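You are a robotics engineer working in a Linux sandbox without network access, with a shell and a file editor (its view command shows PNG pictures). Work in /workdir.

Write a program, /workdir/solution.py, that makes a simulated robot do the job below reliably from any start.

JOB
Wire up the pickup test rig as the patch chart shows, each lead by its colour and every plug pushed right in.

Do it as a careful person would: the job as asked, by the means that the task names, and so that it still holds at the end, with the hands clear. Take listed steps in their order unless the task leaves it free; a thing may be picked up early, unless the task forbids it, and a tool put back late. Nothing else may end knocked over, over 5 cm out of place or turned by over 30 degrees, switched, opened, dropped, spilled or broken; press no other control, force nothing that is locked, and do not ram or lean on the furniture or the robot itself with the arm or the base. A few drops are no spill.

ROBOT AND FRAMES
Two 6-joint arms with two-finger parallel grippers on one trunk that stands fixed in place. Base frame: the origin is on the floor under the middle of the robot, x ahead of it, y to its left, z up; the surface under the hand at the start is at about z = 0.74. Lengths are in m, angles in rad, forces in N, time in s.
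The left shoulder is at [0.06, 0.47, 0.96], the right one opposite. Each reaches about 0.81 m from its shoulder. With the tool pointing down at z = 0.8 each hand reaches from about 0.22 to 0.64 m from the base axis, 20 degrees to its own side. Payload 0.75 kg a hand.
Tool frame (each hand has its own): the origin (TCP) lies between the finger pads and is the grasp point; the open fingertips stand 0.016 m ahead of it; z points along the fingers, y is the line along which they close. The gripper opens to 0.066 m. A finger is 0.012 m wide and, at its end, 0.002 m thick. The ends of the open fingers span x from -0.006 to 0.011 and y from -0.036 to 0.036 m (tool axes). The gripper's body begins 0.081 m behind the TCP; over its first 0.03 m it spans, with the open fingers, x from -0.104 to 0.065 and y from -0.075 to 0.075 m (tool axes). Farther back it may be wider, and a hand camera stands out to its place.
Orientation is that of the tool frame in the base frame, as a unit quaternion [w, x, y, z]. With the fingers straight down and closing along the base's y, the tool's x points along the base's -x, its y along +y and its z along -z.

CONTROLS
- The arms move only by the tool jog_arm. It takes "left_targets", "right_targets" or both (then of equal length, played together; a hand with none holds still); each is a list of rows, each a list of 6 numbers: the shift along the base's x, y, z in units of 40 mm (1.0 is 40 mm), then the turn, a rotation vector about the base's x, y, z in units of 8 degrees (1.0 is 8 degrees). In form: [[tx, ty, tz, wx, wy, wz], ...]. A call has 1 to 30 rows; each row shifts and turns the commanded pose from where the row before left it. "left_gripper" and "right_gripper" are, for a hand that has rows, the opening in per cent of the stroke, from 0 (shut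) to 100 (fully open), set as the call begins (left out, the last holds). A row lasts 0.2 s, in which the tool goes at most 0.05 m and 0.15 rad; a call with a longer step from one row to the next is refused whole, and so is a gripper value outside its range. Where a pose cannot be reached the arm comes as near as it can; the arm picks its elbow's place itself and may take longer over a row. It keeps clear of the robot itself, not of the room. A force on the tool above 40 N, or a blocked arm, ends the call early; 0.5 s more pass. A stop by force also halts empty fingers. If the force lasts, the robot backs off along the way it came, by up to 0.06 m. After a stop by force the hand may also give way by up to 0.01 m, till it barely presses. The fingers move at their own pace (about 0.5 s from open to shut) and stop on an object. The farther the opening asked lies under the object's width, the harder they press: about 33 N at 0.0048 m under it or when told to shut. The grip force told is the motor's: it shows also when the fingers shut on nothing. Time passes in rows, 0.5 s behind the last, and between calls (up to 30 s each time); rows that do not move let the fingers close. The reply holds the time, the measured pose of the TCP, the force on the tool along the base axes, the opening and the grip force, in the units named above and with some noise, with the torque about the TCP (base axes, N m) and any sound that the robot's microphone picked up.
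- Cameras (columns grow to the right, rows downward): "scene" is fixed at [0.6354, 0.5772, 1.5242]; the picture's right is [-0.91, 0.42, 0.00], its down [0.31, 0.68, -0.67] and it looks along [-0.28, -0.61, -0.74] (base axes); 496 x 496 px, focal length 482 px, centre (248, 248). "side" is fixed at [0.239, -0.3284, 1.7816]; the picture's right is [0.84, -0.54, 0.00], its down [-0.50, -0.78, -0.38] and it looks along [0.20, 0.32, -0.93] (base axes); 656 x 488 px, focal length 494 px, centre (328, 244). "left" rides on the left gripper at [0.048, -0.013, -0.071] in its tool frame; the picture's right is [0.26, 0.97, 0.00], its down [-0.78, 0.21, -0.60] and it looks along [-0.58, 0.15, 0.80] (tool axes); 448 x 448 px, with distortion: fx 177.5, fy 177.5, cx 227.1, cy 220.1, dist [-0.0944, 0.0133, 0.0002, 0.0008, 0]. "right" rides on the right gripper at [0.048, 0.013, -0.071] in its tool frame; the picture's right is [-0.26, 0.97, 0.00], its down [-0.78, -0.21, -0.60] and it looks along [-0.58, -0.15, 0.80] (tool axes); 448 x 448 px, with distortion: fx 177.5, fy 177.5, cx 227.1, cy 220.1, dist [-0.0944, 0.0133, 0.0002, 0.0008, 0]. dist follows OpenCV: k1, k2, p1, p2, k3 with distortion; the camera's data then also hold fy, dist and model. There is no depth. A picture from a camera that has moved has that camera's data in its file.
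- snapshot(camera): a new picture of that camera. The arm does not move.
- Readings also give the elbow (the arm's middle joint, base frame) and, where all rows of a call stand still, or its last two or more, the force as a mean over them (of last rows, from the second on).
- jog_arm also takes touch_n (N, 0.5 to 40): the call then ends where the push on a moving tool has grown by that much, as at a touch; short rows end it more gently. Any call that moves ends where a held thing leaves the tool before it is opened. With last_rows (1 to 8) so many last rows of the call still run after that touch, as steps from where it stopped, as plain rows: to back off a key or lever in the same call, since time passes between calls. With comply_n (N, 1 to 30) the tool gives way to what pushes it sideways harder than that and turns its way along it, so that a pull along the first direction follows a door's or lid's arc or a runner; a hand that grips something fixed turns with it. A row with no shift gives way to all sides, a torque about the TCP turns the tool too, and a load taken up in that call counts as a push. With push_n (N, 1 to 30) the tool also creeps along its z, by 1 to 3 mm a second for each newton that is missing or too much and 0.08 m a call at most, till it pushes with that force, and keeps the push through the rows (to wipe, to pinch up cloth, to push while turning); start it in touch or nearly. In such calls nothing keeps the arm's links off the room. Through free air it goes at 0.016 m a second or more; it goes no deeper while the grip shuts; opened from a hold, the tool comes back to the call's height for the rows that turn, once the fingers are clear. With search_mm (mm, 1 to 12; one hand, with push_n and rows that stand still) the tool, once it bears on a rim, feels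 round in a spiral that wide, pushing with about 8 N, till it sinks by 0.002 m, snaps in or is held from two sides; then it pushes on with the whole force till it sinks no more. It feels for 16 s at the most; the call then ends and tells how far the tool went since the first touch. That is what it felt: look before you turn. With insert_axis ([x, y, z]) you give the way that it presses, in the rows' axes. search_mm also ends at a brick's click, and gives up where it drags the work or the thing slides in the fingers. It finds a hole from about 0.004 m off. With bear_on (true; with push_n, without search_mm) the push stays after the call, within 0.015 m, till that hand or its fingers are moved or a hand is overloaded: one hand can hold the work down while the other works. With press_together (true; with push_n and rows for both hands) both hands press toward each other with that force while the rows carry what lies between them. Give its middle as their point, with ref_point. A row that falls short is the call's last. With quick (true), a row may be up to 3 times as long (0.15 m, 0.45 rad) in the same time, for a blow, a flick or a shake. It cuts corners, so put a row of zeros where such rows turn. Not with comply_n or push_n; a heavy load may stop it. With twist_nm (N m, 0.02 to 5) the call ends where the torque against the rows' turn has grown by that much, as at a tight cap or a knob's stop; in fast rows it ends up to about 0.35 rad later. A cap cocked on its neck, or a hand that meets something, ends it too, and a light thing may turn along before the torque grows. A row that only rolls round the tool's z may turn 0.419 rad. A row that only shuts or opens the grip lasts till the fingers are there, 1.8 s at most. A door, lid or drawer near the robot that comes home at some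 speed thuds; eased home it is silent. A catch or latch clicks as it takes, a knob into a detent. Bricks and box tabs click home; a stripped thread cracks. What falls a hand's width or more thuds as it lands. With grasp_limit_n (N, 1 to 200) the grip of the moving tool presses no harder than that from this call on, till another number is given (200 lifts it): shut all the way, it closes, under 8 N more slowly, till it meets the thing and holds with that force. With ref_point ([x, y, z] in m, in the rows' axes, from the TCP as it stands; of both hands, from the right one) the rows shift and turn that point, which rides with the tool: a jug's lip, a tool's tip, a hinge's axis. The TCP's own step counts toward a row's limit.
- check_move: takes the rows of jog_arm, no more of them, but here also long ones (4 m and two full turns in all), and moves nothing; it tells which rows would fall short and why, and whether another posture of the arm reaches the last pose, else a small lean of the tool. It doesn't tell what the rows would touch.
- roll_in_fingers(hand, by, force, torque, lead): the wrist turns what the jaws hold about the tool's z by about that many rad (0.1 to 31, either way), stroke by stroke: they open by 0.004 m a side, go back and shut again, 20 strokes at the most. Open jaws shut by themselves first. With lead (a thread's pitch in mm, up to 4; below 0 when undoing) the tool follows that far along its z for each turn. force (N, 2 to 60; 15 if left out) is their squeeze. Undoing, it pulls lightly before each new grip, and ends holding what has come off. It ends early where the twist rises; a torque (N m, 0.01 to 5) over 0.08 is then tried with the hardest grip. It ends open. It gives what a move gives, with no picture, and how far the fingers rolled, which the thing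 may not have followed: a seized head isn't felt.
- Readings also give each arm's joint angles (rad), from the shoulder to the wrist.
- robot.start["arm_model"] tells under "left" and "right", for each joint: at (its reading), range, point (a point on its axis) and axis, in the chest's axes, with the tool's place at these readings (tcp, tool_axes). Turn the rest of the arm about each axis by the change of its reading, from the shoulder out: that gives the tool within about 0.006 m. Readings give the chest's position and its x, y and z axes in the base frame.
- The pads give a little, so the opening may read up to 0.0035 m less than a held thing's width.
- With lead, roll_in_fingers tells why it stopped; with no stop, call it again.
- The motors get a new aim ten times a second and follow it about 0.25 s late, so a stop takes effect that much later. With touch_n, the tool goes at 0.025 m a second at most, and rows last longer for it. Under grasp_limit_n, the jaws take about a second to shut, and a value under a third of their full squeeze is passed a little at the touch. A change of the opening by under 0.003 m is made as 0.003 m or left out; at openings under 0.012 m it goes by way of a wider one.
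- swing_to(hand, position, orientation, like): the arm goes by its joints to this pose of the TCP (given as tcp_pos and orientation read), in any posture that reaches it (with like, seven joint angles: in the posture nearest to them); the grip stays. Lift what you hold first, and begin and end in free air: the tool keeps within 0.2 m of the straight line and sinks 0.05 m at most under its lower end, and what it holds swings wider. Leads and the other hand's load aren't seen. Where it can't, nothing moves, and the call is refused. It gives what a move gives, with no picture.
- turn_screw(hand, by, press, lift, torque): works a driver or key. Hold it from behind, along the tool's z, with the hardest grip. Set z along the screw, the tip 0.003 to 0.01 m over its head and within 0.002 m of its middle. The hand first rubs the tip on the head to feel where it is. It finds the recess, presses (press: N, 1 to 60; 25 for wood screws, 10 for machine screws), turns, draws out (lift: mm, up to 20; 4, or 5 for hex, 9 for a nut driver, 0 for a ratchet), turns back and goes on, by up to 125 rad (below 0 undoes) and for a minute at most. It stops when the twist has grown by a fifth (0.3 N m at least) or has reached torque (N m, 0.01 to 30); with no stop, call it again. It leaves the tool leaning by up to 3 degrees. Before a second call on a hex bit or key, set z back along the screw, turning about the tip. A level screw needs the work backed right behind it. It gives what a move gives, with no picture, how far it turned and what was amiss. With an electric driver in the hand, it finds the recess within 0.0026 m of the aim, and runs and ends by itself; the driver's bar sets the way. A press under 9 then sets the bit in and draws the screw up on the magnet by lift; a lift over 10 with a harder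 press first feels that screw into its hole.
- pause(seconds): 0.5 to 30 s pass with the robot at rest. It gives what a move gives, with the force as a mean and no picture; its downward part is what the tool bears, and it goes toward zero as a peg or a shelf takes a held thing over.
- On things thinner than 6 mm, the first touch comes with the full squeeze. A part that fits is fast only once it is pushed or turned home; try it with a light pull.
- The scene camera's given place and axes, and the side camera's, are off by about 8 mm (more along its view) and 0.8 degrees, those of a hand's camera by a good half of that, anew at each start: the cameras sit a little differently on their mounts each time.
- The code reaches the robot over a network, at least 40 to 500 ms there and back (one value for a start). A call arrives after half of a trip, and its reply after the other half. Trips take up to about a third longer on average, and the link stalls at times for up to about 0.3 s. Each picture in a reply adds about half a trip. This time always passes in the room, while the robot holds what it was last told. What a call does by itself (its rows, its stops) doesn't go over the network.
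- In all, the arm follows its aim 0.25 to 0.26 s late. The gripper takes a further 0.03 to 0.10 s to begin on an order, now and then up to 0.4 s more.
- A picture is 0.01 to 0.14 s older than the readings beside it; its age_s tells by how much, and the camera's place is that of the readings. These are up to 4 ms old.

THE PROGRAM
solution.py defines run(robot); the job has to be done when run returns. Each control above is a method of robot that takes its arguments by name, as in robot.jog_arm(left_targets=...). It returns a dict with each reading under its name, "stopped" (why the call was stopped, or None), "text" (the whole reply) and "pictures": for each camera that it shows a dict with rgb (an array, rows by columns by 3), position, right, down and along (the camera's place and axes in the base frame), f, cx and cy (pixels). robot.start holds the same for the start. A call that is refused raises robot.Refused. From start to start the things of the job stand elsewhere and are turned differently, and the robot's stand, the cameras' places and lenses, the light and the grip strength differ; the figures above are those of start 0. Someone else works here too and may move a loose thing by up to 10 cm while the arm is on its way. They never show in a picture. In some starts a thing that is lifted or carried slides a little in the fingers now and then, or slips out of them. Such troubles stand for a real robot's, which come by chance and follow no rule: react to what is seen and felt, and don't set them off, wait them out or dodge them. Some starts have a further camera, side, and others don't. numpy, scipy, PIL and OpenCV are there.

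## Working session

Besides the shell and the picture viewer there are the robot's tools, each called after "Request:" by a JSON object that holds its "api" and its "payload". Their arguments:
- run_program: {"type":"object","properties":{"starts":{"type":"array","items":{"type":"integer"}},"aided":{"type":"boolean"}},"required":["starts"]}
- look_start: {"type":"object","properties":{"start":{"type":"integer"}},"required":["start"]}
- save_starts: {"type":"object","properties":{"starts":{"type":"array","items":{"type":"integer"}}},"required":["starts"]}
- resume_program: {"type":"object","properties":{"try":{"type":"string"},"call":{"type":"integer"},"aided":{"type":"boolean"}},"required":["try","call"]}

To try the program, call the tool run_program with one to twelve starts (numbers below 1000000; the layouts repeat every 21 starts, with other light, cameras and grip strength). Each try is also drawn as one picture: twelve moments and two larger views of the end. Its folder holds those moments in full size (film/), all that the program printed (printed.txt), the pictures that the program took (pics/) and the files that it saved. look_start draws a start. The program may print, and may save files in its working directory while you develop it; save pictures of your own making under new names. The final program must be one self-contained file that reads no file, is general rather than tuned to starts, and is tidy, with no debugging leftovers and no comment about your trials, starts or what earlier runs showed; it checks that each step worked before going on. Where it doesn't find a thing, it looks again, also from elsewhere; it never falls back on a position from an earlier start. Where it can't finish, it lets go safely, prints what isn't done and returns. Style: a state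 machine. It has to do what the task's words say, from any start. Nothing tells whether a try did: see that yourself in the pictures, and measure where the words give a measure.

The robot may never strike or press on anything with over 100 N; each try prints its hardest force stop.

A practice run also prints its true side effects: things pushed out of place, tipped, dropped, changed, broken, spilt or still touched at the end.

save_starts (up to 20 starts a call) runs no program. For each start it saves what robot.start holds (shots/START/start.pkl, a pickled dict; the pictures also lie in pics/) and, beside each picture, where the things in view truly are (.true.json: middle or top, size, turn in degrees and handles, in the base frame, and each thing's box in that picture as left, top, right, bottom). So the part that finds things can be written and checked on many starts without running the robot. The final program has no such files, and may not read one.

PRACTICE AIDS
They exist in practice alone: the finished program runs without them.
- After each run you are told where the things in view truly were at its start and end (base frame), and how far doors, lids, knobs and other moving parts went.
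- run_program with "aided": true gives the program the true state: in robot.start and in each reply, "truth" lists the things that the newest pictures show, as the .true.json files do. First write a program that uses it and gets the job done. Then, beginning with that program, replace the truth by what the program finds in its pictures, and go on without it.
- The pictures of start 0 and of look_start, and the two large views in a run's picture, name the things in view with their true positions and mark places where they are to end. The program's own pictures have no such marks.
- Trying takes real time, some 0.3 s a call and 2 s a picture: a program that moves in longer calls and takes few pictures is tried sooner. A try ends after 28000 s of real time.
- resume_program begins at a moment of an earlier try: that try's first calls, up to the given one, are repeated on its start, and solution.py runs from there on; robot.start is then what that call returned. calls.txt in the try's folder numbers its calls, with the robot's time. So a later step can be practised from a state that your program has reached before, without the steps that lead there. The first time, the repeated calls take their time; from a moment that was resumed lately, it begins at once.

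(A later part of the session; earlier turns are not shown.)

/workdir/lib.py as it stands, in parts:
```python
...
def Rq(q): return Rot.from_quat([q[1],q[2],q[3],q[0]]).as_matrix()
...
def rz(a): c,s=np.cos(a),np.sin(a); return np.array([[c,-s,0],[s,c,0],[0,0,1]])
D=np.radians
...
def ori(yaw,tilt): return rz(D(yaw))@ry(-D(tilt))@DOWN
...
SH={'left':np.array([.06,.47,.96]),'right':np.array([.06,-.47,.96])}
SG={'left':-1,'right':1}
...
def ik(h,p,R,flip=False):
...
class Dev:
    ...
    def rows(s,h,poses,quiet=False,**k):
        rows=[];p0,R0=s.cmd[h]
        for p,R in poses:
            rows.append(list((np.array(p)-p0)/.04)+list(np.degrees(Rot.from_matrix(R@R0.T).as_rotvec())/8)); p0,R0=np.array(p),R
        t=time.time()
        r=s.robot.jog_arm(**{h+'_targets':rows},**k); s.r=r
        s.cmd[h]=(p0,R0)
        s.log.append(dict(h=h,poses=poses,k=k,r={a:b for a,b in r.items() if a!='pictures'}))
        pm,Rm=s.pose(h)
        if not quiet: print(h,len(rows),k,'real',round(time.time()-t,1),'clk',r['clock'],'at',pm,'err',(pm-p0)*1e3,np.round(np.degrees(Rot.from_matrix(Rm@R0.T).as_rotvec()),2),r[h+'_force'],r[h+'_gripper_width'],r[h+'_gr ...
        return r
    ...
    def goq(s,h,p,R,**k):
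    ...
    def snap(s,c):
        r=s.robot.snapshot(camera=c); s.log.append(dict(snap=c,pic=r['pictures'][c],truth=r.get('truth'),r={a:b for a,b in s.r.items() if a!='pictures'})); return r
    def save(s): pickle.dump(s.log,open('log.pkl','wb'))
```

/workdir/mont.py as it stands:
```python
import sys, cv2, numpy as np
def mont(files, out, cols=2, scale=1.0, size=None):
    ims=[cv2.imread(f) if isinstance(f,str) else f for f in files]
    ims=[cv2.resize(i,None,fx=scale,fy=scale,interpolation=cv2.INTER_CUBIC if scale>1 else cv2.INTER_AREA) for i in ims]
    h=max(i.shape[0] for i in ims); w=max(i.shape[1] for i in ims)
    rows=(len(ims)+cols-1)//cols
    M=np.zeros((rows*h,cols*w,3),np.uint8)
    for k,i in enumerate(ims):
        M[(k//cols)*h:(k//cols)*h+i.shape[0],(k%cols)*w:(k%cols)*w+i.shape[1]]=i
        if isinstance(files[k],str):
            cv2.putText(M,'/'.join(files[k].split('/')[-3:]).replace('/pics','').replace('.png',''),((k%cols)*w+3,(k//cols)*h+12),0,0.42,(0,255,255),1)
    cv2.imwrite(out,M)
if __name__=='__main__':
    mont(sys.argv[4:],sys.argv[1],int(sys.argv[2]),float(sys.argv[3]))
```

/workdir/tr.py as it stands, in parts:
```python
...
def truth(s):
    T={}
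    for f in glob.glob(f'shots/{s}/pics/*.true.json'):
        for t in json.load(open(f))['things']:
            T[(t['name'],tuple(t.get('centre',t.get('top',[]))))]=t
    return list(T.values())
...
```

```bash
cd /workdir && head -36 runs/004_start0/printed.txt | cut -c1-200
```

```text
left 7 {} real 1.6 clk 2.1 at [0.3007 0.299  1.0014] err [ 0.7 -1.   1.4] [0.11 0.57 0.11] [6.4, -5.9, 2.8] 0.066 0.1 None None
right 14 {'right_gripper': 20} real 2.9 clk 5.7 at [ 0.4201 -0.1027  0.8907] err [ 0.1 -2.7 -9.3] [-0.45  0.89  0.36] [5.5, 8.7, -4.8] 0.0126 0.1 None None
[ 0.9114  0.3068  1.992  -1.5434  0.294   1.799 ]
s cmd [ 0. -0. -0.  0.  0. -0.] meas [ -9.7  14.1   6.4 -20.2 -16.9  15.6] [ -9.  14.   5. -12. -16.   7.] [5.5, 8.7, -4.8]
pause cmd [ 0. -0. -0.  0.  0. -0.] meas [ -9.2  13.   10.2 -32.3 -19.   22.4] [-10.  12.  10. -26. -22.  14.] [4.9, 7.7, -3.5]
5 cmd [ 5.  5.  5. 10. 10. 10.] meas [ -5.4  13.    9.9   8.8 -11.4   1.5] [ -5.  12.  10.   5. -13.   2.] [5.9, 6.0, -3.0]
10 cmd [10. 10. 10. 20. 20. 20.] meas [ -1.9  12.3  22.5 -18.4  -5.9  47.9] [ -0.  12.  20. -10.  -4.  39.] [5.2, 5.4, -2.2]
15 cmd [15. 15. 15. 30. 30. 30.] meas [ 4.1 12.2 25.6  4.4  7.8 44.6] [ 5. 12. 26. 12.  8. 37.] [5.6, 4.6, -1.3]
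20 cmd [20. 20. 20. 40. 40. 40.] meas [ 8.2 13.2 26.6 51.6 20.  19. ] [ 7. 12. 29. 46. 18. 21.] [4.6, 2.0, -0.3]
25 cmd [25. 25. 25. 50. 50. 50.] meas [15.  12.7 32.1 48.3 31.8 40.9] [16. 12. 31. 52. 32. 35.] [3.0, 3.7, 0.8]
30 cmd [30. 30. 30. 60. 60. 60.] meas [18.5 12.8 41.3 38.1 37.4 69.6] [18. 12. 41. 39. 36. 69.] [2.8, 2.8, 0.7]
40 cmd [40. 40. 40. 80. 80. 80.] meas [30.  18.  48.7 65.6 62.  83.2] [30. 18. 47. 75. 62. 72.] [1.4, 0.5, 1.6]
35 cmd [35. 35. 35. 70. 70. 70.] meas [29.9 19.3 48.  56.  58.2 76.2] [30. 18. 48. 59. 57. 70.] [-2.0, -0.4, 0.3]
30 cmd [30. 30. 30. 60. 60. 60.] meas [24.6 18.8 48.4 51.9 45.7 62.6] [24. 18. 48. 58. 46. 58.] [-2.2, -1.9, 1.1]
25 cmd [25. 25. 25. 50. 50. 50.] meas [21.8 19.2 47.5 39.6 42.6 59.4] [21. 18. 48. 44. 39. 53.] [-3.8, -3.6, -0.2]
20 cmd [20. 20. 20. 40. 40. 40.] meas [14.1 18.5 41.3 38.8 25.  35.8] [16. 18. 41. 40. 25. 32.] [-3.8, -3.5, -0.9]
15 cmd [15. 15. 15. 30. 30. 30.] meas [11.1 17.5 39.8  7.7 17.  47.3] [11. 18. 40.  9. 17. 44.] [-2.9, -1.8, -0.9]
10 cmd [10. 10. 10. 20. 20. 20.] meas [ 5.6 16.6 34.4  2.4  7.2 31.5] [ 5. 18. 33.  5.  6. 28.] [-2.6, -1.5, -3.5]
5 cmd [ 5.  5.  5. 10. 10. 10.] meas [ 0.9 16.6 26.7 19.5 -3.1 -7.1] [ 2. 16. 27. 16. -3. -5.] [-1.5, -0.2, -4.7]
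0 cmd [ 0. -0. -0.  0.  0. -0.] meas [ -6.5  14.8  24.3 -26.4 -16.9  21.2] [ -7.  14.  24. -21. -18.  14.] [0.3, 0.8, -2.9]
-5 cmd [ -5.  -5.  -5. -10. -10. -10.] meas [-12.8   7.5  16.5  -9.5 -31.  -17.3] [-12.   7.  15.  -2. -30. -26.] [-1.4, 0.3, -5.1]
-10 cmd [-10. -10. -10. -20. -20. -20.] meas [-14.6   6.1   8.9 -13.2 -34.7 -32.5] [-14.   5.  10. -19. -36. -27.] [-0.9, 1.2, -3.2]
-20 cmd [-20. -20. -20. -40. -40. -40.] meas [-25.3  -5.9   2.1 -36.4 -56.9 -43.3] [-24.  -5.   1. -26. -55. -55.] [-2.2, 0.7, -2.9]
-30 cmd [-30. -30. -30. -60. -60. -60.] meas [-36.1 -13.3 -12.2 -53.5 -77.1 -70.6] [-37. -14. -13. -52. -81. -75.] [-1.3, 1.3, -3.7]
-40 cmd [-40. -40. -40. -80. -80. -80.] meas [-45.5 -25.  -21.1 -71.3 -96.5 -92.2] [-44. -24. -22. -78. -95. -87.] [-0.1, 1.7, -1.7]
-30 cmd [-30. -30. -30. -60. -60. -60.] meas [-40.2 -24.9 -22.  -34.2 -83.5 -98.5] [-40. -24. -22. -38. -86. -99.] [3.5, 1.6, -2.9]
-20 cmd [-20. -20. -20. -40. -40. -40.] meas [-28.9 -23.7 -15.7 -23.9 -62.3 -63.7] [-30. -24. -16. -14. -65. -76.] [4.3, 3.7, -1.6]
-10 cmd [-10. -10. -10. -20. -20. -20.] meas [-22.  -24.5  -5.  -16.  -48.5 -38.2] [-21. -24.  -4. -14. -46. -41.] [2.2, 1.4, 0.2]
0 cmd [ 0. -0. -0.  0.  0. -0.] meas [ -7.3 -19.6   4.1  -6.5 -21.2  -3.1] [ -7. -21.   5.   0. -22. -10.] [1.0, 0.4, 2.2]
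10 cmd [10. 10. 10. 20. 20. 20.] meas [  4.  -12.3  17.9  11.2   0.8  20.8] [  5. -12.  17.  21.   1.   9.] [1.3, 0.5, 2.3]
20 cmd [20. 20. 20. 40. 40. 40.] meas [14.9 -1.2 26.2 39.7 23.8 31. ] [14. -2. 26. 40. 24. 30.] [1.7, 0.4, 1.2]
40 cmd [40. 40. 40. 80. 80. 80.] meas [32.8 15.3 52.4 54.7 62.4 94.1] [33. 16. 52. 56. 62. 93.] [2.9, 1.0, 2.1]
0 cmd [ 0. -0. -0.  0.  0. -0.] meas [ -1.8   9.8  24.2  -2.  -11.1  -4.4] [ -2.   9.  24.   4. -11. -12.] [-1.2, 0.5, -4.4]
40 cmd [40. 40. 40. 80. 80. 80.] meas [34.2 10.9 54.6 75.2 62.5 73.3] [33. 11. 54. 84. 62. 63.] [2.5, 1.0, 2.2]
Traceback (most recent call last):
```

```bash
cd /workdir && cat > solution.py <<'EOF'
import sys; sys.path.insert(0,'/workdir')
from lib import *
def run(robot):
    d=Dev(robot); rng=np.random.default_rng(1)
    d.goq('left',[.25,.4,1.0],ori(-20,0))
    for h in ('right','left'):
        s=SG[h]
        d.goq(h,[.3,-.15*s,.9],ori(0,0))
        for g in (100,60,30,0,100):
            d.rows(h,[d.cmd[h]]*4,**{h+'_gripper':g}); d.snap(h)
        for y in ((-.18,-.1,-.02) if h=='right' else (.05,-.03)):
            d.goq(h,[.5,y,.88],ori(0,-15)); d.snap(h)
        n=0
        while n<(26 if h=='right' else 16):
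            yaw=rng.uniform(-40,80)*s; tilt=rng.uniform(-20,52)
            p=np.array([rng.uniform(.43,.52),rng.uniform(-.2,.05),rng.uniform(.84,.9)])
            R=ori(yaw,tilt)@rz(D(rng.uniform(-10,10)))
            q=ik(h,p,R)
            if q is None or abs(q[3])>1.7 or q[4]<.15 or q[2]<.45 or q[4]>2.1 or abs(q[5])>2.9: continue
            p0=d.cmd[h][0]
            d.goq(h,(p0+p)/2*[1,1,0]+[0,0,.93],Rot.from_matrix([R,d.cmd[h][1]]).mean().as_matrix(),quiet=True)
            d.goq(h,p,R,quiet=True); d.snap(h); n+=1
        d.goq(h,[.35,-.2*s,1.0],ori(0,0))
        d.goq(h,[.25,-.4*s,1.0],ori(20*s,0))
    d.snap('scene')
    d.save()
EOF
```

```text
(no output)
```

Request:
{"api": "run_program", "payload": {"starts": [0,1,2,3]}}

```text
start 0: the program crashed; ended at 18 s after 14 calls; force stops 0; side effects: none; picture: runs/005_start0/film.png
truly, at the start (base frame, m): red patch lead middle [0.343, 0.244, 0.743]; red plug middle [0.291, 0.176, 0.746], turned 67.0 degrees; red plug middle [0.328, 0.16, 0.746], turned 66.0 degrees; white patch lead middle [0.425, -0.431, 0.743]; white plug middle [0.394, -0.352, 0.746], turned 98.0 degrees; white plug middle [0.433, -0.346, 0.746], turned 98.0 degrees; blue patch lead middle [0.405, 0.277, 0.743]; blue plug middle [0.372, 0.197, 0.746], turned 82.0 degrees; blue plug middle [0.412, 0.191, 0.746], turned 81.0 degrees; green patch lead middle [0.535, -0.442, 0.743]; green plug middle [0.503, -0.363, 0.746], turned 98.0 degrees; green plug middle [0.543, -0.356, 0.746], turned 99.0 degrees; yellow patch lead middle [0.567, 0.285, 0.743]; yellow plug middle [0.56, 0.2, 0.746], turned 99.0 degrees; yellow plug middle [0.6, 0.206, 0.746], turned 98.0 degrees; purple patch lead middle [0.674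, -0.419, 0.743]
truly, at the end (base frame, m): red patch lead middle [0.343, 0.244, 0.743]; red plug middle [0.291, 0.176, 0.746], turned 67.0 degrees; red plug middle [0.328, 0.16, 0.746], turned 66.0 degrees; white patch lead middle [0.425, -0.431, 0.743]; white plug middle [0.394, -0.352, 0.746], turned 98.0 degrees; white plug middle [0.433, -0.346, 0.746], turned 98.0 degrees; blue patch lead middle [0.405, 0.277, 0.743]; blue plug middle [0.372, 0.197, 0.746], turned 82.0 degrees; blue plug middle [0.412, 0.191, 0.746], turned 81.0 degrees; green patch lead middle [0.535, -0.442, 0.743]; green plug middle [0.503, -0.363, 0.746], turned 98.0 degrees; green plug middle [0.543, -0.356, 0.746], turned 99.0 degrees; yellow patch lead middle [0.567, 0.285, 0.743]; yellow plug middle [0.56, 0.2, 0.746], turned 99.0 degrees; yellow plug middle [0.6, 0.206, 0.746], turned 98.0 degrees; purple patch lead middle [0.674, -0.419, 0.743]
left 9 {} real 2.1 clk 2.5 at [0.2527 0.3984 1.0064] err [ 2.7 -1.6  6.4] [-0.69  0.7   0.08] [5.5, -3.2, 3.6] 0.066 0.1 None None
right 5 {} real 1.5 clk 4.3 at [ 0.2999 -0.151   0.8971] err [-0.1 -1.  -2.9] [-1.03  0.8   0.11] [7.5, 9.0, -2.1] 0.066 0.0 None None
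right 4 {'right_gripper': 100} real 1.1 clk 5.9 at [ 0.2994 -0.1515  0.8967] err [-0.6 -1.5 -3.3] [-0.92  0.69  0.11] [6.6, 8.6, -0.6] 0.066 0.0 None None
right 4 {'right_gripper': 60} real 1.4 clk 8.1 at [ 0.2994 -0.1516  0.8969] err [-0.6 -1.6 -3.1] [-0.57  0.46  0.11] [6.4, 7.5, -1.7] 0.0399 0.1 None None
right 4 {'right_gripper': 30} real 1.4 clk 10.3 at [ 0.2992 -0.1518  0.897 ] err [-0.8 -1.8 -3. ] [-0.57  0.46  0.11] [4.5, 6.1, -1.2] 0.0201 0.0 None None
right 4 {'right_gripper': 0} real 1.5 clk 12.5 at [ 0.2989 -0.1519  0.8971] err [-1.1 -1.9 -2.9] [-0.57  0.46  0.11] [5.2, 5.3, -2.6] 0.0 25.7 None None
right 4 {'right_gripper': 100} real 1.6 clk 14.9 at [ 0.2985 -0.1517  0.8972] err [-1.5 -1.7 -2.8] [-0.57  0.46  0.11] [4.8, 5.3, -1.8] 0.0657 0.1 None None
right 6 {} real 1.8 clk 17.4 at [ 0.4957 -0.1819  0.8814] err [-4.3 -1.9  1.4] [ 0.05 -0.18 -0.47] [-16.0, -10.4, -1.9] 0.0657 0.0 None None
Traceback (most recent call last):
  File "solution.py", line 12, in run
    d.goq(h,[.5,y,.88],ori(0,-15)); d.snap(h)
    ~~~~~^^^^^^^^^^^^^^^^^^^^^^^^^
  File "/workdir/lib.py", line 63, in goq
    P=[fk(h,q0+(q1-q0)*i/n) for i in range(n+1)]
                ~~^~~
TypeError: unsupported operand type(s) for -: 'NoneType' and 'float'

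start 1: the program crashed; ended at 14 s after 14 calls; force stops 0; side effects: none; picture: runs/005_start1/film.png
truly, at the start (base frame, m): red patch lead middle [0.421, 0.286, 0.743]; red plug middle [0.423, 0.2, 0.746], turned 106.0 degrees; red plug middle [0.461, 0.211, 0.746], turned 105.0 degrees; white patch lead middle [0.354, -0.271, 0.743]; white plug middle [0.301, -0.205, 0.746], turned 116.0 degrees; white plug middle [0.337, -0.188, 0.746], turned 116.0 degrees; blue patch lead middle [0.515, 0.325, 0.743]; blue plug middle [0.496, 0.241, 0.746], turned 92.0 degrees; blue plug middle [0.536, 0.241, 0.746], turned 91.0 degrees; green patch lead middle [0.482, -0.402, 0.743]; green plug middle [0.489, -0.316, 0.746], turned 72.0 degrees; green plug middle [0.527, -0.329, 0.746], turned 73.0 degrees; yellow patch lead middle [0.643, 0.283, 0.743]; yellow plug middle [0.584, 0.22, 0.746], turned 60.0 degrees; yellow plug middle [0.619, 0.201, 0.746], turned 60.0 degrees; purple patch lead middle [0.664, -0.421, 0.743]
truly, at the end (base frame, m): red patch lead middle [0.421, 0.286, 0.743]; red plug middle [0.423, 0.2, 0.746], turned 106.0 degrees; red plug middle [0.461, 0.211, 0.746], turned 105.0 degrees; white patch lead middle [0.354, -0.271, 0.743]; white plug middle [0.301, -0.205, 0.746], turned 116.0 degrees; white plug middle [0.337, -0.188, 0.746], turned 116.0 degrees; blue patch lead middle [0.515, 0.325, 0.743]; blue plug middle [0.496, 0.241, 0.746], turned 92.0 degrees; blue plug middle [0.536, 0.241, 0.746], turned 91.0 degrees; green patch lead middle [0.482, -0.402, 0.743]; green plug middle [0.489, -0.316, 0.746], turned 72.0 degrees; green plug middle [0.527, -0.329, 0.746], turned 73.0 degrees; yellow patch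 lead middle [0.643, 0.283, 0.743]; yellow plug middle [0.584, 0.22, 0.746], turned 60.0 degrees; yellow plug middle [0.619, 0.201, 0.746], turned 60.0 degrees; purple patch lead middle [0.664, -0.421, 0.743]
left 7 {} real 1.8 clk 2.0 at [0.2519 0.4    1.0047] err [1.9 0.  4.7] [-0.46  0.66  0.08] [6.5, -1.8, 2.7] 0.0661 0.0 None None
right 5 {} real 1.2 clk 3.6 at [ 0.2997 -0.1478  0.9099] err [-0.3  2.2  9.9] [ 0.69 -0.46  0.23] [1.0, 1.4, 2.6] 0.0661 0.2 None None
right 4 {'right_gripper': 100} real 1.1 clk 5.0 at [ 0.2998 -0.1486  0.9083] err [-0.2  1.4  8.3] [ 0.57 -0.46  0.11] [0.9, 1.5, 2.9] 0.0661 0.1 None None
right 4 {'right_gripper': 60} real 1.3 clk 6.7 at [ 0.3007 -0.1492  0.9077] err [0.7 0.8 7.7] [ 0.69 -0.34  0.23] [0.9, 1.4, 4.4] 0.0399 0.1 None None
right 4 {'right_gripper': 30} real 1.4 clk 8.4 at [ 0.2995 -0.1488  0.9074] err [-0.5  1.2  7.4] [ 0.69 -0.34  0.  ] [-1.5, 0.0, 2.8] 0.0201 0.0 None None
right 4 {'right_gripper': 0} real 1.2 clk 10.1 at [ 0.2999 -0.1491  0.9069] err [-0.1  0.9  6.9] [ 0.46 -0.34  0.11] [0.4, -0.6, 3.4] 0.0 25.9 None None
right 4 {'right_gripper': 100} real 1.4 clk 12.1 at [ 0.2999 -0.1491  0.9065] err [-0.1  0.9  6.5] [ 0.57 -0.34  0.11] [0.1, 1.3, 3.1] 0.0661 0.1 None None
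right 6 {} real 1.6 clk 14.0 at [ 0.4936 -0.1817  0.8782] err [-6.4 -1.7 -1.8] [ 0.18 -0.18 -0.37] [-15.5, -9.8, -0.4] 0.0661 0.0 None None
Traceback (most recent call last):
  File "solution.py", line 12, in run
    d.goq(h,[.5,y,.88],ori(0,-15)); d.snap(h)
    ~~~~~^^^^^^^^^^^^^^^^^^^^^^^^^
  File "/workdir/lib.py", line 63, in goq
    P=[fk(h,q0+(q1-q0)*i/n) for i in range(n+1)]
                ~~^~~
TypeError: unsupported operand type(s) for -: 'NoneType' and 'float'

start 2: the program crashed; ended at 14 s after 14 calls; force stops 0; side effects: none; picture: runs/005_start2/film.png
truly, at the start (base frame, m): red patch lead middle [0.452, 0.317, 0.743]; red plug middle [0.445, 0.232, 0.746], turned 100.0 degrees; red plug middle [0.485, 0.238, 0.746], turned 99.0 degrees; white patch lead middle [0.421, -0.42, 0.743]; white plug middle [0.402, -0.337, 0.746], turned 89.0 degrees; white plug middle [0.442, -0.338, 0.746], turned 89.0 degrees; blue patch lead middle [0.541, 0.275, 0.743]; blue plug middle [0.555, 0.19, 0.746], turned 113.0 degrees; blue plug middle [0.592, 0.206, 0.746], turned 113.0 degrees; green patch lead middle [0.577, -0.419, 0.744]; green plug middle [0.544, -0.344, 0.746], turned -169.0 degrees; green plug middle [0.561, -0.336, 0.746], turned -159.0 degrees; yellow patch lead middle [0.681, 0.306, 0.743]; yellow plug middle [0.65, 0.226, 0.746], turned 82.0 degrees; yellow plug middle [0.689, 0.22, 0.746], turned 81.0 degrees; purple patch lead middle [0.621, -0.435, 0.743]
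truly, at the end (base frame, m): red patch lead middle [0.452, 0.317, 0.743]; red plug middle [0.445, 0.232, 0.746], turned 100.0 degrees; red plug middle [0.485, 0.238, 0.746], turned 99.0 degrees; white patch lead middle [0.421, -0.42, 0.743]; white plug middle [0.402, -0.337, 0.746], turned 89.0 degrees; white plug middle [0.442, -0.338, 0.746], turned 89.0 degrees; blue patch lead middle [0.541, 0.275, 0.743]; blue plug middle [0.555, 0.19, 0.746], turned 113.0 degrees; blue plug middle [0.592, 0.206, 0.746], turned 113.0 degrees; green patch lead middle [0.577, -0.419, 0.744]; green plug middle [0.561, -0.336, 0.746], turned -159.0 degrees; yellow patch lead middle [0.681, 0.306, 0.743]; yellow plug middle [0.65, 0.226, 0.746], turned 82.0 degrees; yellow plug middle [0.689, 0.22, 0.746], turned 81.0 degrees; purple patch lead middle [0.621, -0.435, 0.743]; purple plug middle [0.638, -0.351, 0.746], turned 66.0 degrees
left 9 {} real 1.8 clk 2.4 at [0.2508 0.399  1.0048] err [ 0.8 -1.   4.8] [-0.78  0.84  0.08] [7.3, -2.6, 2.9] 0.066 0.1 None None
right 5 {} real 1.3 clk 3.9 at [ 0.2996 -0.1509  0.9088] err [-0.4 -0.9  8.8] [ 0.34 -0.34  0.  ] [1.4, 0.6, 3.1] 0.066 0.0 None None
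right 4 {'right_gripper': 100} real 1.0 clk 5.3 at [ 0.2988 -0.1519  0.906 ] err [-1.2 -1.9  6. ] [ 0.34 -0.34  0.  ] [1.6, 0.9, 3.9] 0.066 0.1 None None
right 4 {'right_gripper': 60} real 1.1 clk 6.9 at [ 0.2987 -0.1521  0.9056] err [-1.3 -2.1  5.6] [ 0.34 -0.34  0.  ] [1.4, 1.1, 3.5] 0.04 0.0 None None
right 4 {'right_gripper': 30} real 1.2 clk 8.6 at [ 0.2986 -0.1522  0.9055] err [-1.4 -2.2  5.5] [ 0.34 -0.34  0.  ] [0.3, 0.0, 2.6] 0.02 0.1 None None
right 4 {'right_gripper': 0} real 1.2 clk 10.2 at [ 0.2986 -0.1522  0.9053] err [-1.4 -2.2  5.3] [ 0.34 -0.34  0.  ] [-1.4, -1.7, 1.8] 0.0 25.8 None None
right 4 {'right_gripper': 100} real 1.5 clk 12.2 at [ 0.2986 -0.1523  0.9051] err [-1.4 -2.3  5.1] [ 0.23 -0.34  0.  ] [-2.6, -2.6, 1.3] 0.066 0.0 None None
right 6 {} real 1.5 clk 14.0 at [ 0.4975 -0.182   0.8803] err [-2.5 -2.   0.3] [ 0.05 -0.18 -0.47] [-14.5, -8.5, -1.9] 0.066 0.1 None None
Traceback (most recent call last):
  File "solution.py", line 12, in run
    d.goq(h,[.5,y,.88],ori(0,-15)); d.snap(h)
    ~~~~~^^^^^^^^^^^^^^^^^^^^^^^^^
  File "/workdir/lib.py", line 63, in goq
    P=[fk(h,q0+(q1-q0)*i/n) for i in range(n+1)]
                ~~^~~
TypeError: unsupported operand type(s) for -: 'NoneType' and 'float'

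start 3: the program crashed; ended at 15 s after 14 calls; force stops 0; side effects: none; picture: runs/005_start3/film.png
truly, at the start (base frame, m): red patch lead middle [0.448, 0.299, 0.743]; red plug middle [0.389, 0.233, 0.746], turned 157.0 degrees; red plug middle [0.429, 0.219, 0.746], turned 123.0 degrees; white patch lead middle [0.306, -0.362, 0.743]; white plug middle [0.329, -0.28, 0.746], turned 61.0 degrees; white plug middle [0.364, -0.299, 0.746], turned 62.0 degrees; blue patch lead middle [0.538, 0.267, 0.747]; blue plug middle [0.487, 0.204, 0.746], turned -141.0 degrees; blue plug middle [0.512, 0.191, 0.747], turned 81.0 degrees; green patch lead middle [0.501, -0.413, 0.743]; green plug middle [0.508, -0.328, 0.746], turned 72.0 degrees; green plug middle [0.546, -0.34, 0.746], turned 72.0 degrees; yellow patch lead middle [0.551, 0.32, 0.743]; yellow plug middle [0.56, 0.234, 0.746], turned 19.0 degrees; yellow plug middle [0.597, 0.247, 0.746], turned 109.0 degrees; purple patch lead middle [0.71, -0.406, 0.743]
truly, at the end (base frame, m): red patch lead middle [0.448, 0.299, 0.743]; red plug middle [0.389, 0.233, 0.746], turned 157.0 degrees; red plug middle [0.429, 0.219, 0.746], turned 123.0 degrees; white patch lead middle [0.306, -0.362, 0.743]; white plug middle [0.329, -0.28, 0.746], turned 61.0 degrees; white plug middle [0.364, -0.299, 0.746], turned 62.0 degrees; blue patch lead middle [0.538, 0.267, 0.747]; blue plug middle [0.487, 0.204, 0.746], turned -141.0 degrees; blue plug middle [0.512, 0.191, 0.747], turned 81.0 degrees; green patch lead middle [0.501, -0.413, 0.743]; green plug middle [0.508, -0.328, 0.746], turned 72.0 degrees; yellow patch lead middle [0.551, 0.32, 0.743]; yellow plug middle [0.56, 0.234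, 0.746], turned 19.0 degrees; yellow plug middle [0.597, 0.247, 0.746], turned 109.0 degrees; purple patch lead middle [0.71, -0.406, 0.743]; purple plug middle [0.651, -0.344, 0.746], turned 120.0 degrees
left 9 {} real 2.0 clk 2.5 at [0.2524 0.3992 1.0046] err [ 2.4 -0.8  4.6] [-0.78  0.84 -0.04] [5.5, -3.1, 2.5] 0.0661 0.0 None None
right 5 {} real 1.4 clk 4.1 at [ 0.297  -0.1537  0.8939] err [-3.  -3.7 -6.1] [-0.92  0.46 -0.23] [5.8, 7.5, -1.7] 0.0661 0.0 None None
right 4 {'right_gripper': 100} real 1.1 clk 5.5 at [ 0.2963 -0.1543  0.8932] err [-3.7 -4.3 -6.8] [-0.92  0.46 -0.23] [6.5, 7.7, -1.7] 0.0661 0.1 None None
right 4 {'right_gripper': 60} real 1.3 clk 7.2 at [ 0.2956 -0.1541  0.8934] err [-4.4 -4.1 -6.6] [-0.69  0.57 -0.34] [1.2, 3.4, -3.8] 0.0399 0.0 None None
right 4 {'right_gripper': 30} real 1.3 clk 9.0 at [ 0.2957 -0.1541  0.8938] err [-4.3 -4.1 -6.2] [-0.57  0.57 -0.34] [1.1, 1.7, -4.0] 0.0201 0.1 None None
right 4 {'right_gripper': 0} real 1.3 clk 10.8 at [ 0.2958 -0.1541  0.894 ] err [-4.2 -4.1 -6. ] [-0.57  0.57 -0.34] [1.7, 2.5, -2.5] 0.0 24.4 None None
right 4 {'right_gripper': 100} real 1.4 clk 12.7 at [ 0.2959 -0.154   0.8943] err [-4.1 -4.  -5.7] [-0.57  0.57 -0.34] [1.3, 3.2, -2.7] 0.0657 0.0 None None
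right 6 {} real 1.6 clk 14.7 at [ 0.4938 -0.1829  0.883 ] err [-6.2 -2.9  3. ] [ 0.05 -0.3  -0.47] [-13.9, -8.0, -0.9] 0.0657 0.0 None None
Traceback (most recent call last):
  File "solution.py", line 12, in run
    d.goq(h,[.5,y,.88],ori(0,-15)); d.snap(h)
    ~~~~~^^^^^^^^^^^^^^^^^^^^^^^^^
  File "/workdir/lib.py", line 63, in goq
    P=[fk(h,q0+(q1-q0)*i/n) for i in range(n+1)]
                ~~^~~
TypeError: unsupported operand type(s) for -: 'NoneType' and 'float'
```

```bash
cd /workdir; ls -la runs/*/log.pkl
```

```text
ls: cannot access 'runs/*/log.pkl': No such file or directory
```

```bash
cd /workdir && sed -i 's/if not quiet: print(h,len(rows)/if not quiet: say(h,len(rows)/' lib.py && cat >> lib.py <<'EOF'
def say(*a):
    with open('log.txt','a') as f: print(*a,file=f)
EOF
cat > mock.py <<'EOF'
import sys,os,runpy; sys.path.insert(0,'/workdir')
from lib import *
class M:
    class Refused(Exception): pass
    def __init__(s):
        s.start=pickle.load(open('/workdir/shots/0/start.pkl','rb')); s.r=dict(s.start)
        import tr; os.chdir('/workdir'); s.start['truth']=s.r['truth']=tr.truth(0); os.chdir('/tmp')
        s.c={h:(np.array(s.r[h+'_tcp_pos']),Rq(s.r[h+'_orientation'])) for h in SH}
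    def jog_arm(s,**k):
        for h in SH:
            rows=k.get(h+'_targets')
            if rows is None: continue
            assert len(rows)<=30
            p,R=s.c[h]
            for r in rows:
                r=np.array(r); assert np.linalg.norm(r[:3])*.04<=.05 and D(8)*np.linalg.norm(r[3:])<=.15,r
                p=p+r[:3]*.04;R=Rot.from_rotvec(r[3:]*D(8)).as_matrix()@R
            s.c[h]=(p,R);q=Rot.from_matrix(R).as_quat()
            s.r=dict(s.r);s.r[h+'_tcp_pos']=list(p);s.r[h+'_orientation']=[q[3],*q[:3]]
        return s.r
    def __getattr__(s,n): return lambda **k:s.r
m=M()
runpy.run_path('/workdir/solution.py')['run'](m); print('mock ok')
EOF
sed -i 's/d.goq(h,\[.5,y,.88\],ori(0,-15))/d.goq(h,[.46,y,.88],ori(0,0 if abs(y+.47*s)<.43 else 15))/' solution.py && python3 mock.py
```

```text
Traceback (most recent call last):
  File "/workdir/mock.py", line 23, in <module>
    runpy.run_path('/workdir/solution.py')['run'](m); print('mock ok')
    ~~~~~~~~~~~~~~~~~~~~~~~~~~~~~~~~~~~~~~~~~~~~~^^^
  File "/workdir/solution.py", line 12, in run
    d.goq(h,[.46,y,.88],ori(0,0 if abs(y+.47*s)<.43 else 15)); d.snap(h)
    ~~~~~^^^^^^^^^^^^^^^^^^^^^^^^^^^^^^^^^^^^^^^^^^^^^^^^^^^^
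  File "/workdir/lib.py", line 63, in goq
    P=[fk(h,q0+(q1-q0)*i/n) for i in range(n+1)]
                ~~^~~
TypeError: unsupported operand type(s) for -: 'NoneType' and 'float'
```

```bash
cd /workdir && sed -i 's/<.43 else 15/<.42 else 25/' solution.py && python3 mock.py
```

```text
mock ok
```

Request:
{"api": "run_program", "payload": {"starts": [0,1,2,3]}}

```text
start 0: the program ran to its end; ended at 210 s after 164 calls; force stops 0; side effects: none; picture: runs/006_start0/film.png
truly, at the start (base frame, m): red patch lead middle [0.343, 0.244, 0.743]; red plug middle [0.291, 0.176, 0.746], turned 67.0 degrees; red plug middle [0.328, 0.16, 0.746], turned 66.0 degrees; white patch lead middle [0.425, -0.431, 0.743]; white plug middle [0.394, -0.352, 0.746], turned 98.0 degrees; white plug middle [0.433, -0.346, 0.746], turned 98.0 degrees; blue patch lead middle [0.405, 0.277, 0.743]; blue plug middle [0.372, 0.197, 0.746], turned 82.0 degrees; blue plug middle [0.412, 0.191, 0.746], turned 81.0 degrees; green patch lead middle [0.535, -0.442, 0.743]; green plug middle [0.503, -0.363, 0.746], turned 98.0 degrees; green plug middle [0.543, -0.356, 0.746], turned 99.0 degrees; yellow patch lead middle [0.567, 0.285, 0.743]; yellow plug middle [0.56, 0.2, 0.746], turned 99.0 degrees; yellow plug middle [0.6, 0.206, 0.746], turned 98.0 degrees; purple patch lead middle [0.674, -0.419, 0.743]
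truly, at the end (base frame, m): red patch lead middle [0.343, 0.244, 0.743]; red plug middle [0.291, 0.176, 0.746], turned 67.0 degrees; red plug middle [0.328, 0.16, 0.746], turned 66.0 degrees; white patch lead middle [0.425, -0.431, 0.743]; white plug middle [0.394, -0.352, 0.746], turned 98.0 degrees; white plug middle [0.433, -0.346, 0.746], turned 98.0 degrees; blue patch lead middle [0.405, 0.277, 0.743]; blue plug middle [0.372, 0.197, 0.746], turned 82.0 degrees; blue plug middle [0.412, 0.191, 0.746], turned 81.0 degrees; green patch lead middle [0.535, -0.442, 0.743]; green plug middle [0.503, -0.363, 0.746], turned 98.0 degrees; green plug middle [0.543, -0.356, 0.746], turned 99.0 degrees; yellow patch lead middle [0.567, 0.285, 0.743]; yellow plug middle [0.56, 0.2, 0.746], turned 99.0 degrees; yellow plug middle [0.6, 0.206, 0.746], turned 98.0 degrees; purple patch lead middle [0.674, -0.419, 0.743]

start 1: the program ran to its end; ended at 170 s after 164 calls; force stops 0; side effects: none; picture: runs/006_start1/film.png
truly, at the start (base frame, m): red patch lead middle [0.421, 0.286, 0.743]; red plug middle [0.423, 0.2, 0.746], turned 106.0 degrees; red plug middle [0.461, 0.211, 0.746], turned 105.0 degrees; white patch lead middle [0.354, -0.271, 0.743]; white plug middle [0.301, -0.205, 0.746], turned 116.0 degrees; white plug middle [0.337, -0.188, 0.746], turned 116.0 degrees; blue patch lead middle [0.515, 0.325, 0.743]; blue plug middle [0.496, 0.241, 0.746], turned 92.0 degrees; blue plug middle [0.536, 0.241, 0.746], turned 91.0 degrees; green patch lead middle [0.482, -0.402, 0.743]; green plug middle [0.489, -0.316, 0.746], turned 72.0 degrees; green plug middle [0.527, -0.329, 0.746], turned 73.0 degrees; yellow patch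 lead middle [0.643, 0.283, 0.743]; yellow plug middle [0.584, 0.22, 0.746], turned 60.0 degrees; yellow plug middle [0.619, 0.201, 0.746], turned 60.0 degrees; purple patch lead middle [0.664, -0.421, 0.743]
truly, at the end (base frame, m): red patch lead middle [0.421, 0.286, 0.743]; red plug middle [0.423, 0.2, 0.746], turned 106.0 degrees; red plug middle [0.461, 0.211, 0.746], turned 105.0 degrees; white patch lead middle [0.354, -0.271, 0.743]; white plug middle [0.301, -0.205, 0.746], turned 116.0 degrees; white plug middle [0.337, -0.188, 0.746], turned 116.0 degrees; blue patch lead middle [0.515, 0.325, 0.743]; blue plug middle [0.496, 0.241, 0.746], turned 92.0 degrees; blue plug middle [0.536, 0.241, 0.746], turned 91.0 degrees; green patch lead middle [0.482, -0.402, 0.743]; green plug middle [0.489, -0.316, 0.746], turned 72.0 degrees; green plug middle [0.527, -0.329, 0.746], turned 73.0 degrees; yellow patch lead middle [0.643, 0.283, 0.743]; yellow plug middle [0.584, 0.22, 0.746], turned 60.0 degrees; yellow plug middle [0.619, 0.201, 0.746], turned 60.0 degrees; purple patch lead middle [0.664, -0.421, 0.743]

start 2: the program ran to its end; ended at 164 s after 164 calls; force stops 0; side effects: none; picture: runs/006_start2/film.png
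truly, at the start (base frame, m): red patch lead middle [0.452, 0.317, 0.743]; red plug middle [0.445, 0.232, 0.746], turned 100.0 degrees; red plug middle [0.485, 0.238, 0.746], turned 99.0 degrees; white patch lead middle [0.421, -0.42, 0.743]; white plug middle [0.402, -0.337, 0.746], turned 89.0 degrees; white plug middle [0.442, -0.338, 0.746], turned 89.0 degrees; blue patch lead middle [0.541, 0.275, 0.743]; blue plug middle [0.555, 0.19, 0.746], turned 113.0 degrees; blue plug middle [0.592, 0.206, 0.746], turned 113.0 degrees; green patch lead middle [0.577, -0.419, 0.744]; green plug middle [0.544, -0.344, 0.746], turned -169.0 degrees; green plug middle [0.561, -0.336, 0.746], turned -159.0 degrees; yellow patch lead middle [0.681, 0.306, 0.743]; yellow plug middle [0.65, 0.226, 0.746], turned 82.0 degrees; yellow plug middle [0.689, 0.22, 0.746], turned 81.0 degrees; purple patch lead middle [0.621, -0.435, 0.743]
truly, at the end (base frame, m): red patch lead middle [0.452, 0.317, 0.743]; red plug middle [0.445, 0.232, 0.746], turned 100.0 degrees; red plug middle [0.485, 0.238, 0.746], turned 99.0 degrees; white patch lead middle [0.421, -0.42, 0.743]; white plug middle [0.402, -0.337, 0.746], turned 89.0 degrees; white plug middle [0.442, -0.338, 0.746], turned 89.0 degrees; blue patch lead middle [0.541, 0.275, 0.743]; blue plug middle [0.555, 0.19, 0.746], turned 113.0 degrees; blue plug middle [0.592, 0.206, 0.746], turned 113.0 degrees; green patch lead middle [0.577, -0.419, 0.744]; green plug middle [0.544, -0.344, 0.746], turned -169.0 degrees; green plug middle [0.561, -0.336, 0.746], turned -159.0 degrees; yellow patch lead middle [0.681, 0.306, 0.743]; yellow plug middle [0.65, 0.226, 0.746], turned 82.0 degrees; yellow plug middle [0.689,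 0.22, 0.746], turned 81.0 degrees; purple patch lead middle [0.621, -0.435, 0.743]

start 3: the program ran to its end; ended at 174 s after 164 calls; force stops 0; side effects: none; picture: runs/006_start3/film.png
truly, at the start (base frame, m): red patch lead middle [0.448, 0.299, 0.743]; red plug middle [0.389, 0.233, 0.746], turned 157.0 degrees; red plug middle [0.429, 0.219, 0.746], turned 123.0 degrees; white patch lead middle [0.306, -0.362, 0.743]; white plug middle [0.329, -0.28, 0.746], turned 61.0 degrees; white plug middle [0.364, -0.299, 0.746], turned 62.0 degrees; blue patch lead middle [0.538, 0.267, 0.747]; blue plug middle [0.487, 0.204, 0.746], turned -141.0 degrees; blue plug middle [0.512, 0.191, 0.747], turned 81.0 degrees; green patch lead middle [0.501, -0.413, 0.743]; green plug middle [0.508, -0.328, 0.746], turned 72.0 degrees; green plug middle [0.546, -0.34, 0.746], turned 72.0 degrees; yellow patch lead middle [0.551, 0.32, 0.743]; yellow plug middle [0.56, 0.234, 0.746], turned 19.0 degrees; yellow plug middle [0.597, 0.247, 0.746], turned 109.0 degrees; purple patch lead middle [0.71, -0.406, 0.743]
truly, at the end (base frame, m): red patch lead middle [0.448, 0.299, 0.743]; red plug middle [0.389, 0.233, 0.746], turned 157.0 degrees; red plug middle [0.429, 0.219, 0.746], turned 123.0 degrees; white patch lead middle [0.306, -0.362, 0.743]; white plug middle [0.329, -0.28, 0.746], turned 61.0 degrees; white plug middle [0.364, -0.299, 0.746], turned 62.0 degrees; blue patch lead middle [0.538, 0.267, 0.747]; blue plug middle [0.487, 0.204, 0.746], turned -141.0 degrees; blue plug middle [0.512, 0.191, 0.747], turned 81.0 degrees; green patch lead middle [0.501, -0.413, 0.743]; green plug middle [0.508, -0.328, 0.746], turned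 72.0 degrees; green plug middle [0.546, -0.34, 0.746], turned 72.0 degrees; yellow patch lead middle [0.551, 0.32, 0.743]; yellow plug middle [0.56, 0.234, 0.746], turned 19.0 degrees; yellow plug middle [0.597, 0.247, 0.746], turned 109.0 degrees; purple patch lead middle [0.71, -0.406, 0.743]
```

```bash
cd /workdir; ls -la runs/*/log.pkl; python3 mont.py v/a.png 5 0.85 $(ls runs/006_start1/pics/*right.png | grep -v 000_ | head -20)
```

```text
-rw-r--r-- 1 agent agent 35373551 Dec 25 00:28 runs/006_start0/log.pkl
-rw-r--r-- 1 agent agent 35372995 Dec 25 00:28 runs/006_start1/log.pkl
-rw-r--r-- 1 agent agent 35373062 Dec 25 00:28 runs/006_start2/log.pkl
-rw-r--r-- 1 agent agent 35373488 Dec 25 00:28 runs/006_start3/log.pkl
```

View /workdir/v/a.png

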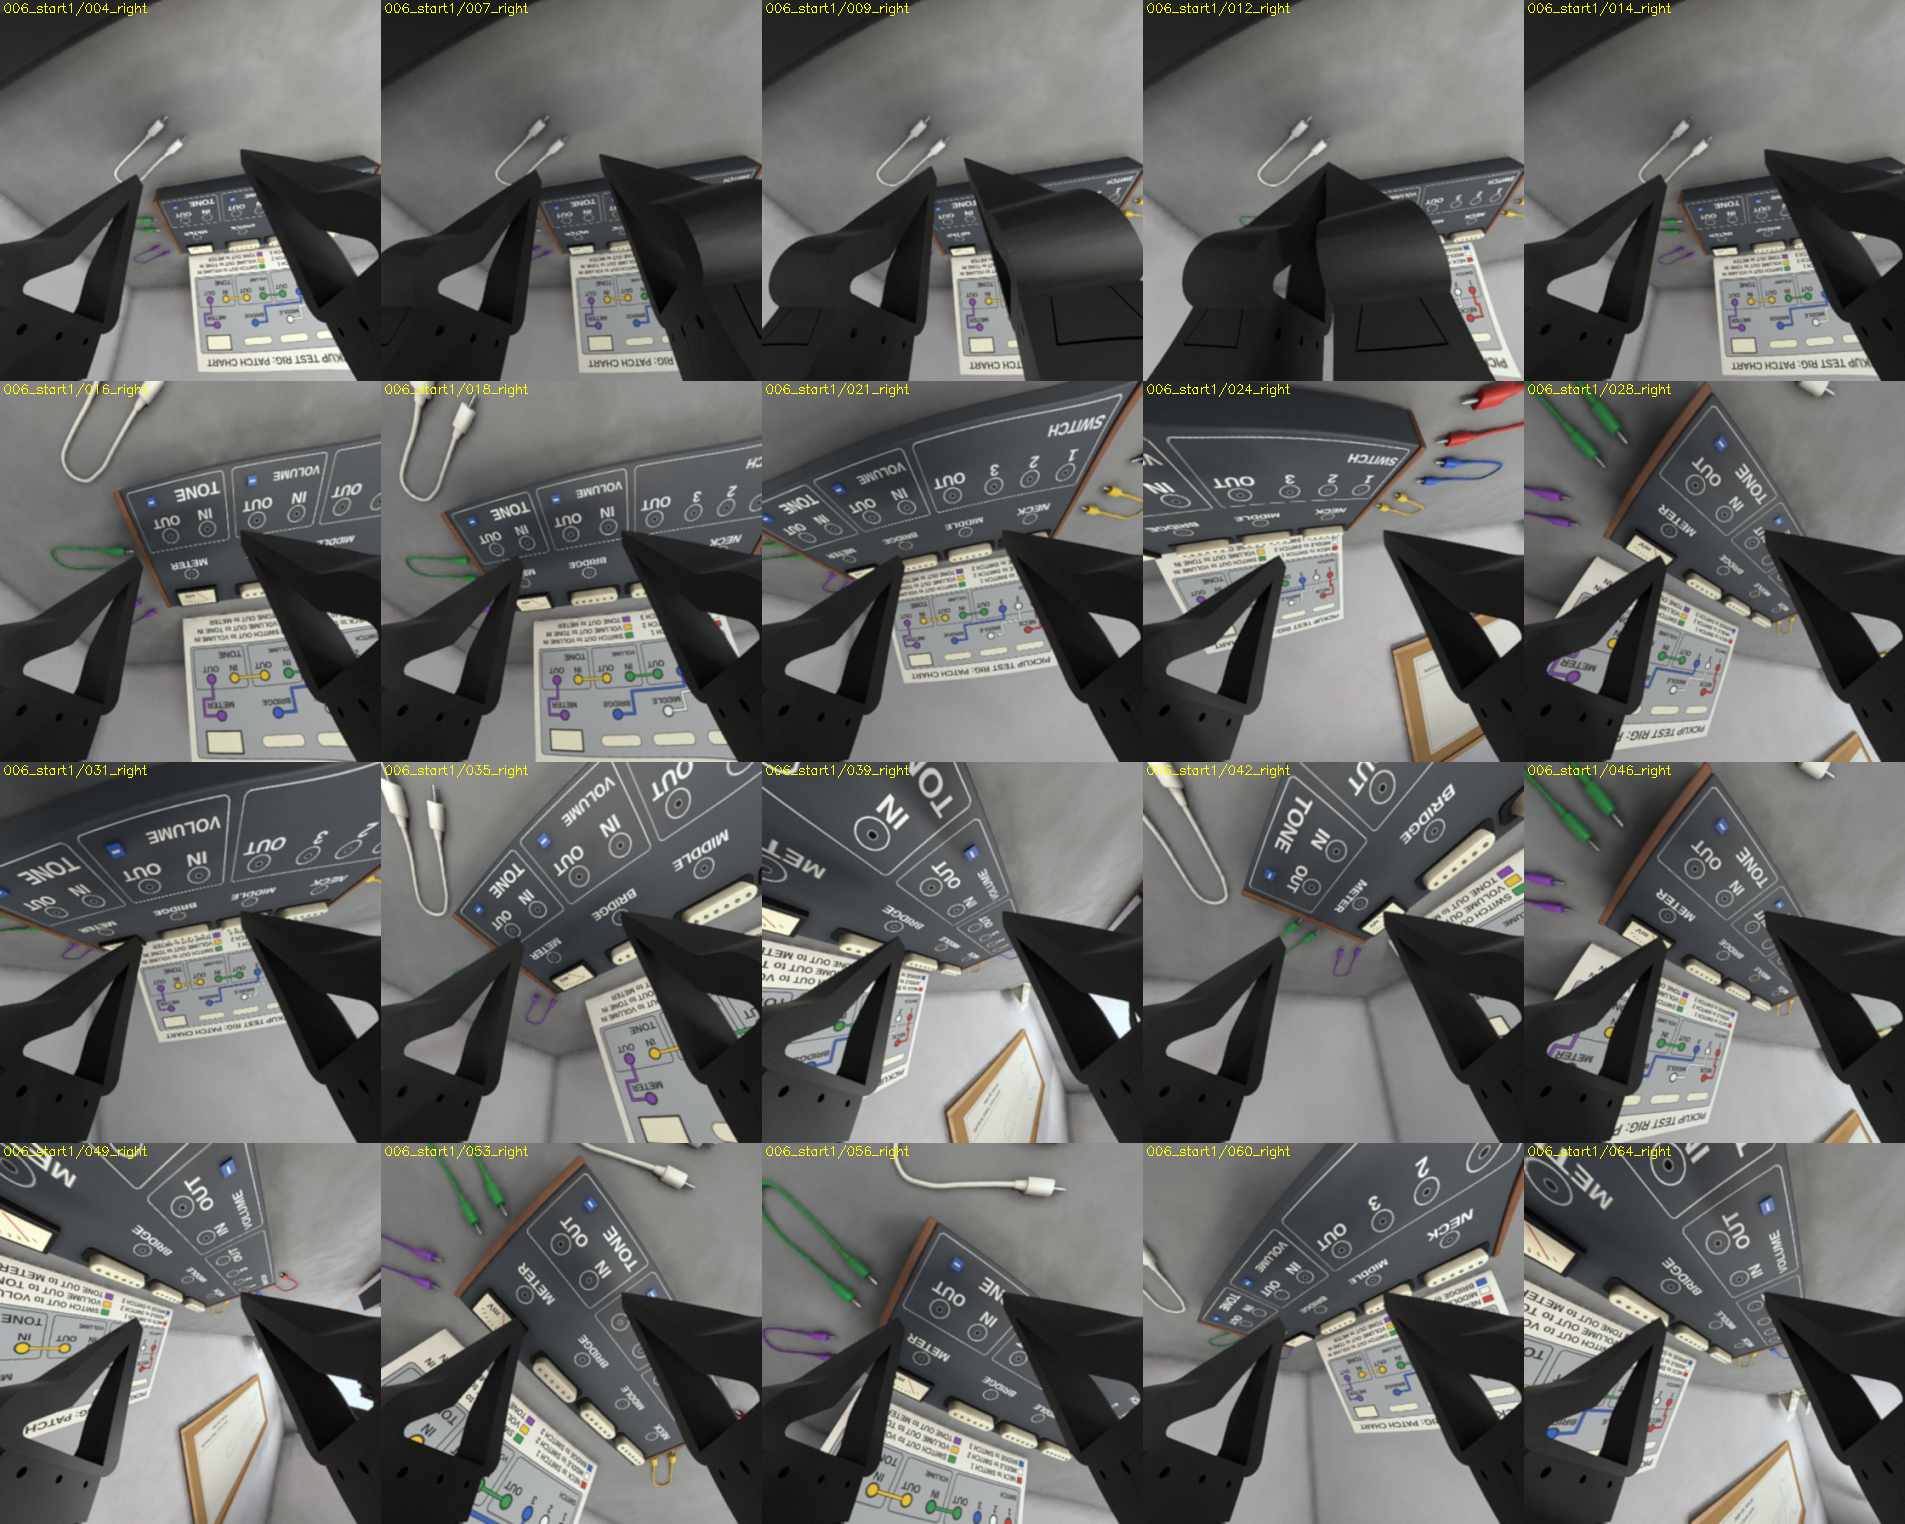

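```bash
cd /workdir && cat > cam.py <<'EOF'
import numpy as np, cv2, pickle
class Cam:
    def __init__(s,pic,p=None,R=None):
        s.pic=pic; s.rgb=pic['rgb']
        s.p=np.array(pic['position'],float) if p is None else p
        if R is None:
            R=np.array([pic['right'],pic['down'],pic['along']],float).T
            u,_,v=np.linalg.svd(R);R=u@v
        s.R=R
        s.f=np.array([pic['f'],pic.get('fy',pic['f'])]);s.c=np.array([pic['cx'],pic['cy']])-.5
        s.k=np.array(pic.get('dist',np.zeros(5)),float)
    def dist(s,x,y):
        k1,k2,p1,p2,k3=s.k;r=x*x+y*y;g=1+r*(k1+r*(k2+r*k3))
        return x*g+2*p1*x*y+p2*(r+2*x*x),y*g+p1*(r+2*y*y)+2*p2*x*y
    def proj(s,X):
        Y=(np.asarray(X)-s.p)@s.R;z=np.maximum(Y[...,2],1e-4)
        x,y=s.dist(np.clip(Y[...,0]/z,-4,4),np.clip(Y[...,1]/z,-4,4))
        return np.stack([x,y],-1)*s.f+s.c
    def ray(s,uv):
        d=(np.asarray(uv,float)-s.c)/s.f;x,y=d[...,0].copy(),d[...,1].copy()
        for _ in range(25):
            a,b=s.dist(x,y);x+=d[...,0]-a;y+=d[...,1]-b
        v=np.stack([x,y,np.ones_like(x)],-1)@s.R.T
        return v/np.linalg.norm(v,axis=-1,keepdims=True)
    def hit(s,uv,z):
        v=s.ray(uv);return s.p+v*((z-s.p[2])/v[...,2])[...,None]
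    def warp(s,X,img=None):
        uv=s.proj(X).astype(np.float32)
        return cv2.remap(s.rgb if img is None else img,uv[...,0],uv[...,1],cv2.INTER_CUBIC)
def grid(x0,x1,y0,y1,z,res):
    xs=np.arange(x1,x0,-res);ys=np.arange(y1,y0,-res)
    return np.stack(np.broadcast_arrays(xs[:,None],ys[None,:],z),-1)
EOF
python3 - <<'EOF'
from cam import *
from mont import mont
ims=[]
for s,c in ((2,'scene'),(0,'scene'),(13,'scene'),(16,'scene')):
    d=pickle.load(open(f'shots/{s}/start.pkl','rb'))
    ims.append(Cam(d['pictures'][c]).warp(grid(.35,.65,-.33,.17,.775,.0006))[...,::-1])
L=pickle.load(open('runs/006_start2/log.pkl','rb'))
P=[l for l in L if 'snap' in l]
for i in (6,7): ims.append(Cam(P[i]['pic']).warp(grid(.35,.65,-.33,.17,.775,.0006))[...,::-1])
mont(ims,'v/a.png',2)
EOF
```

```text
(no output)
```

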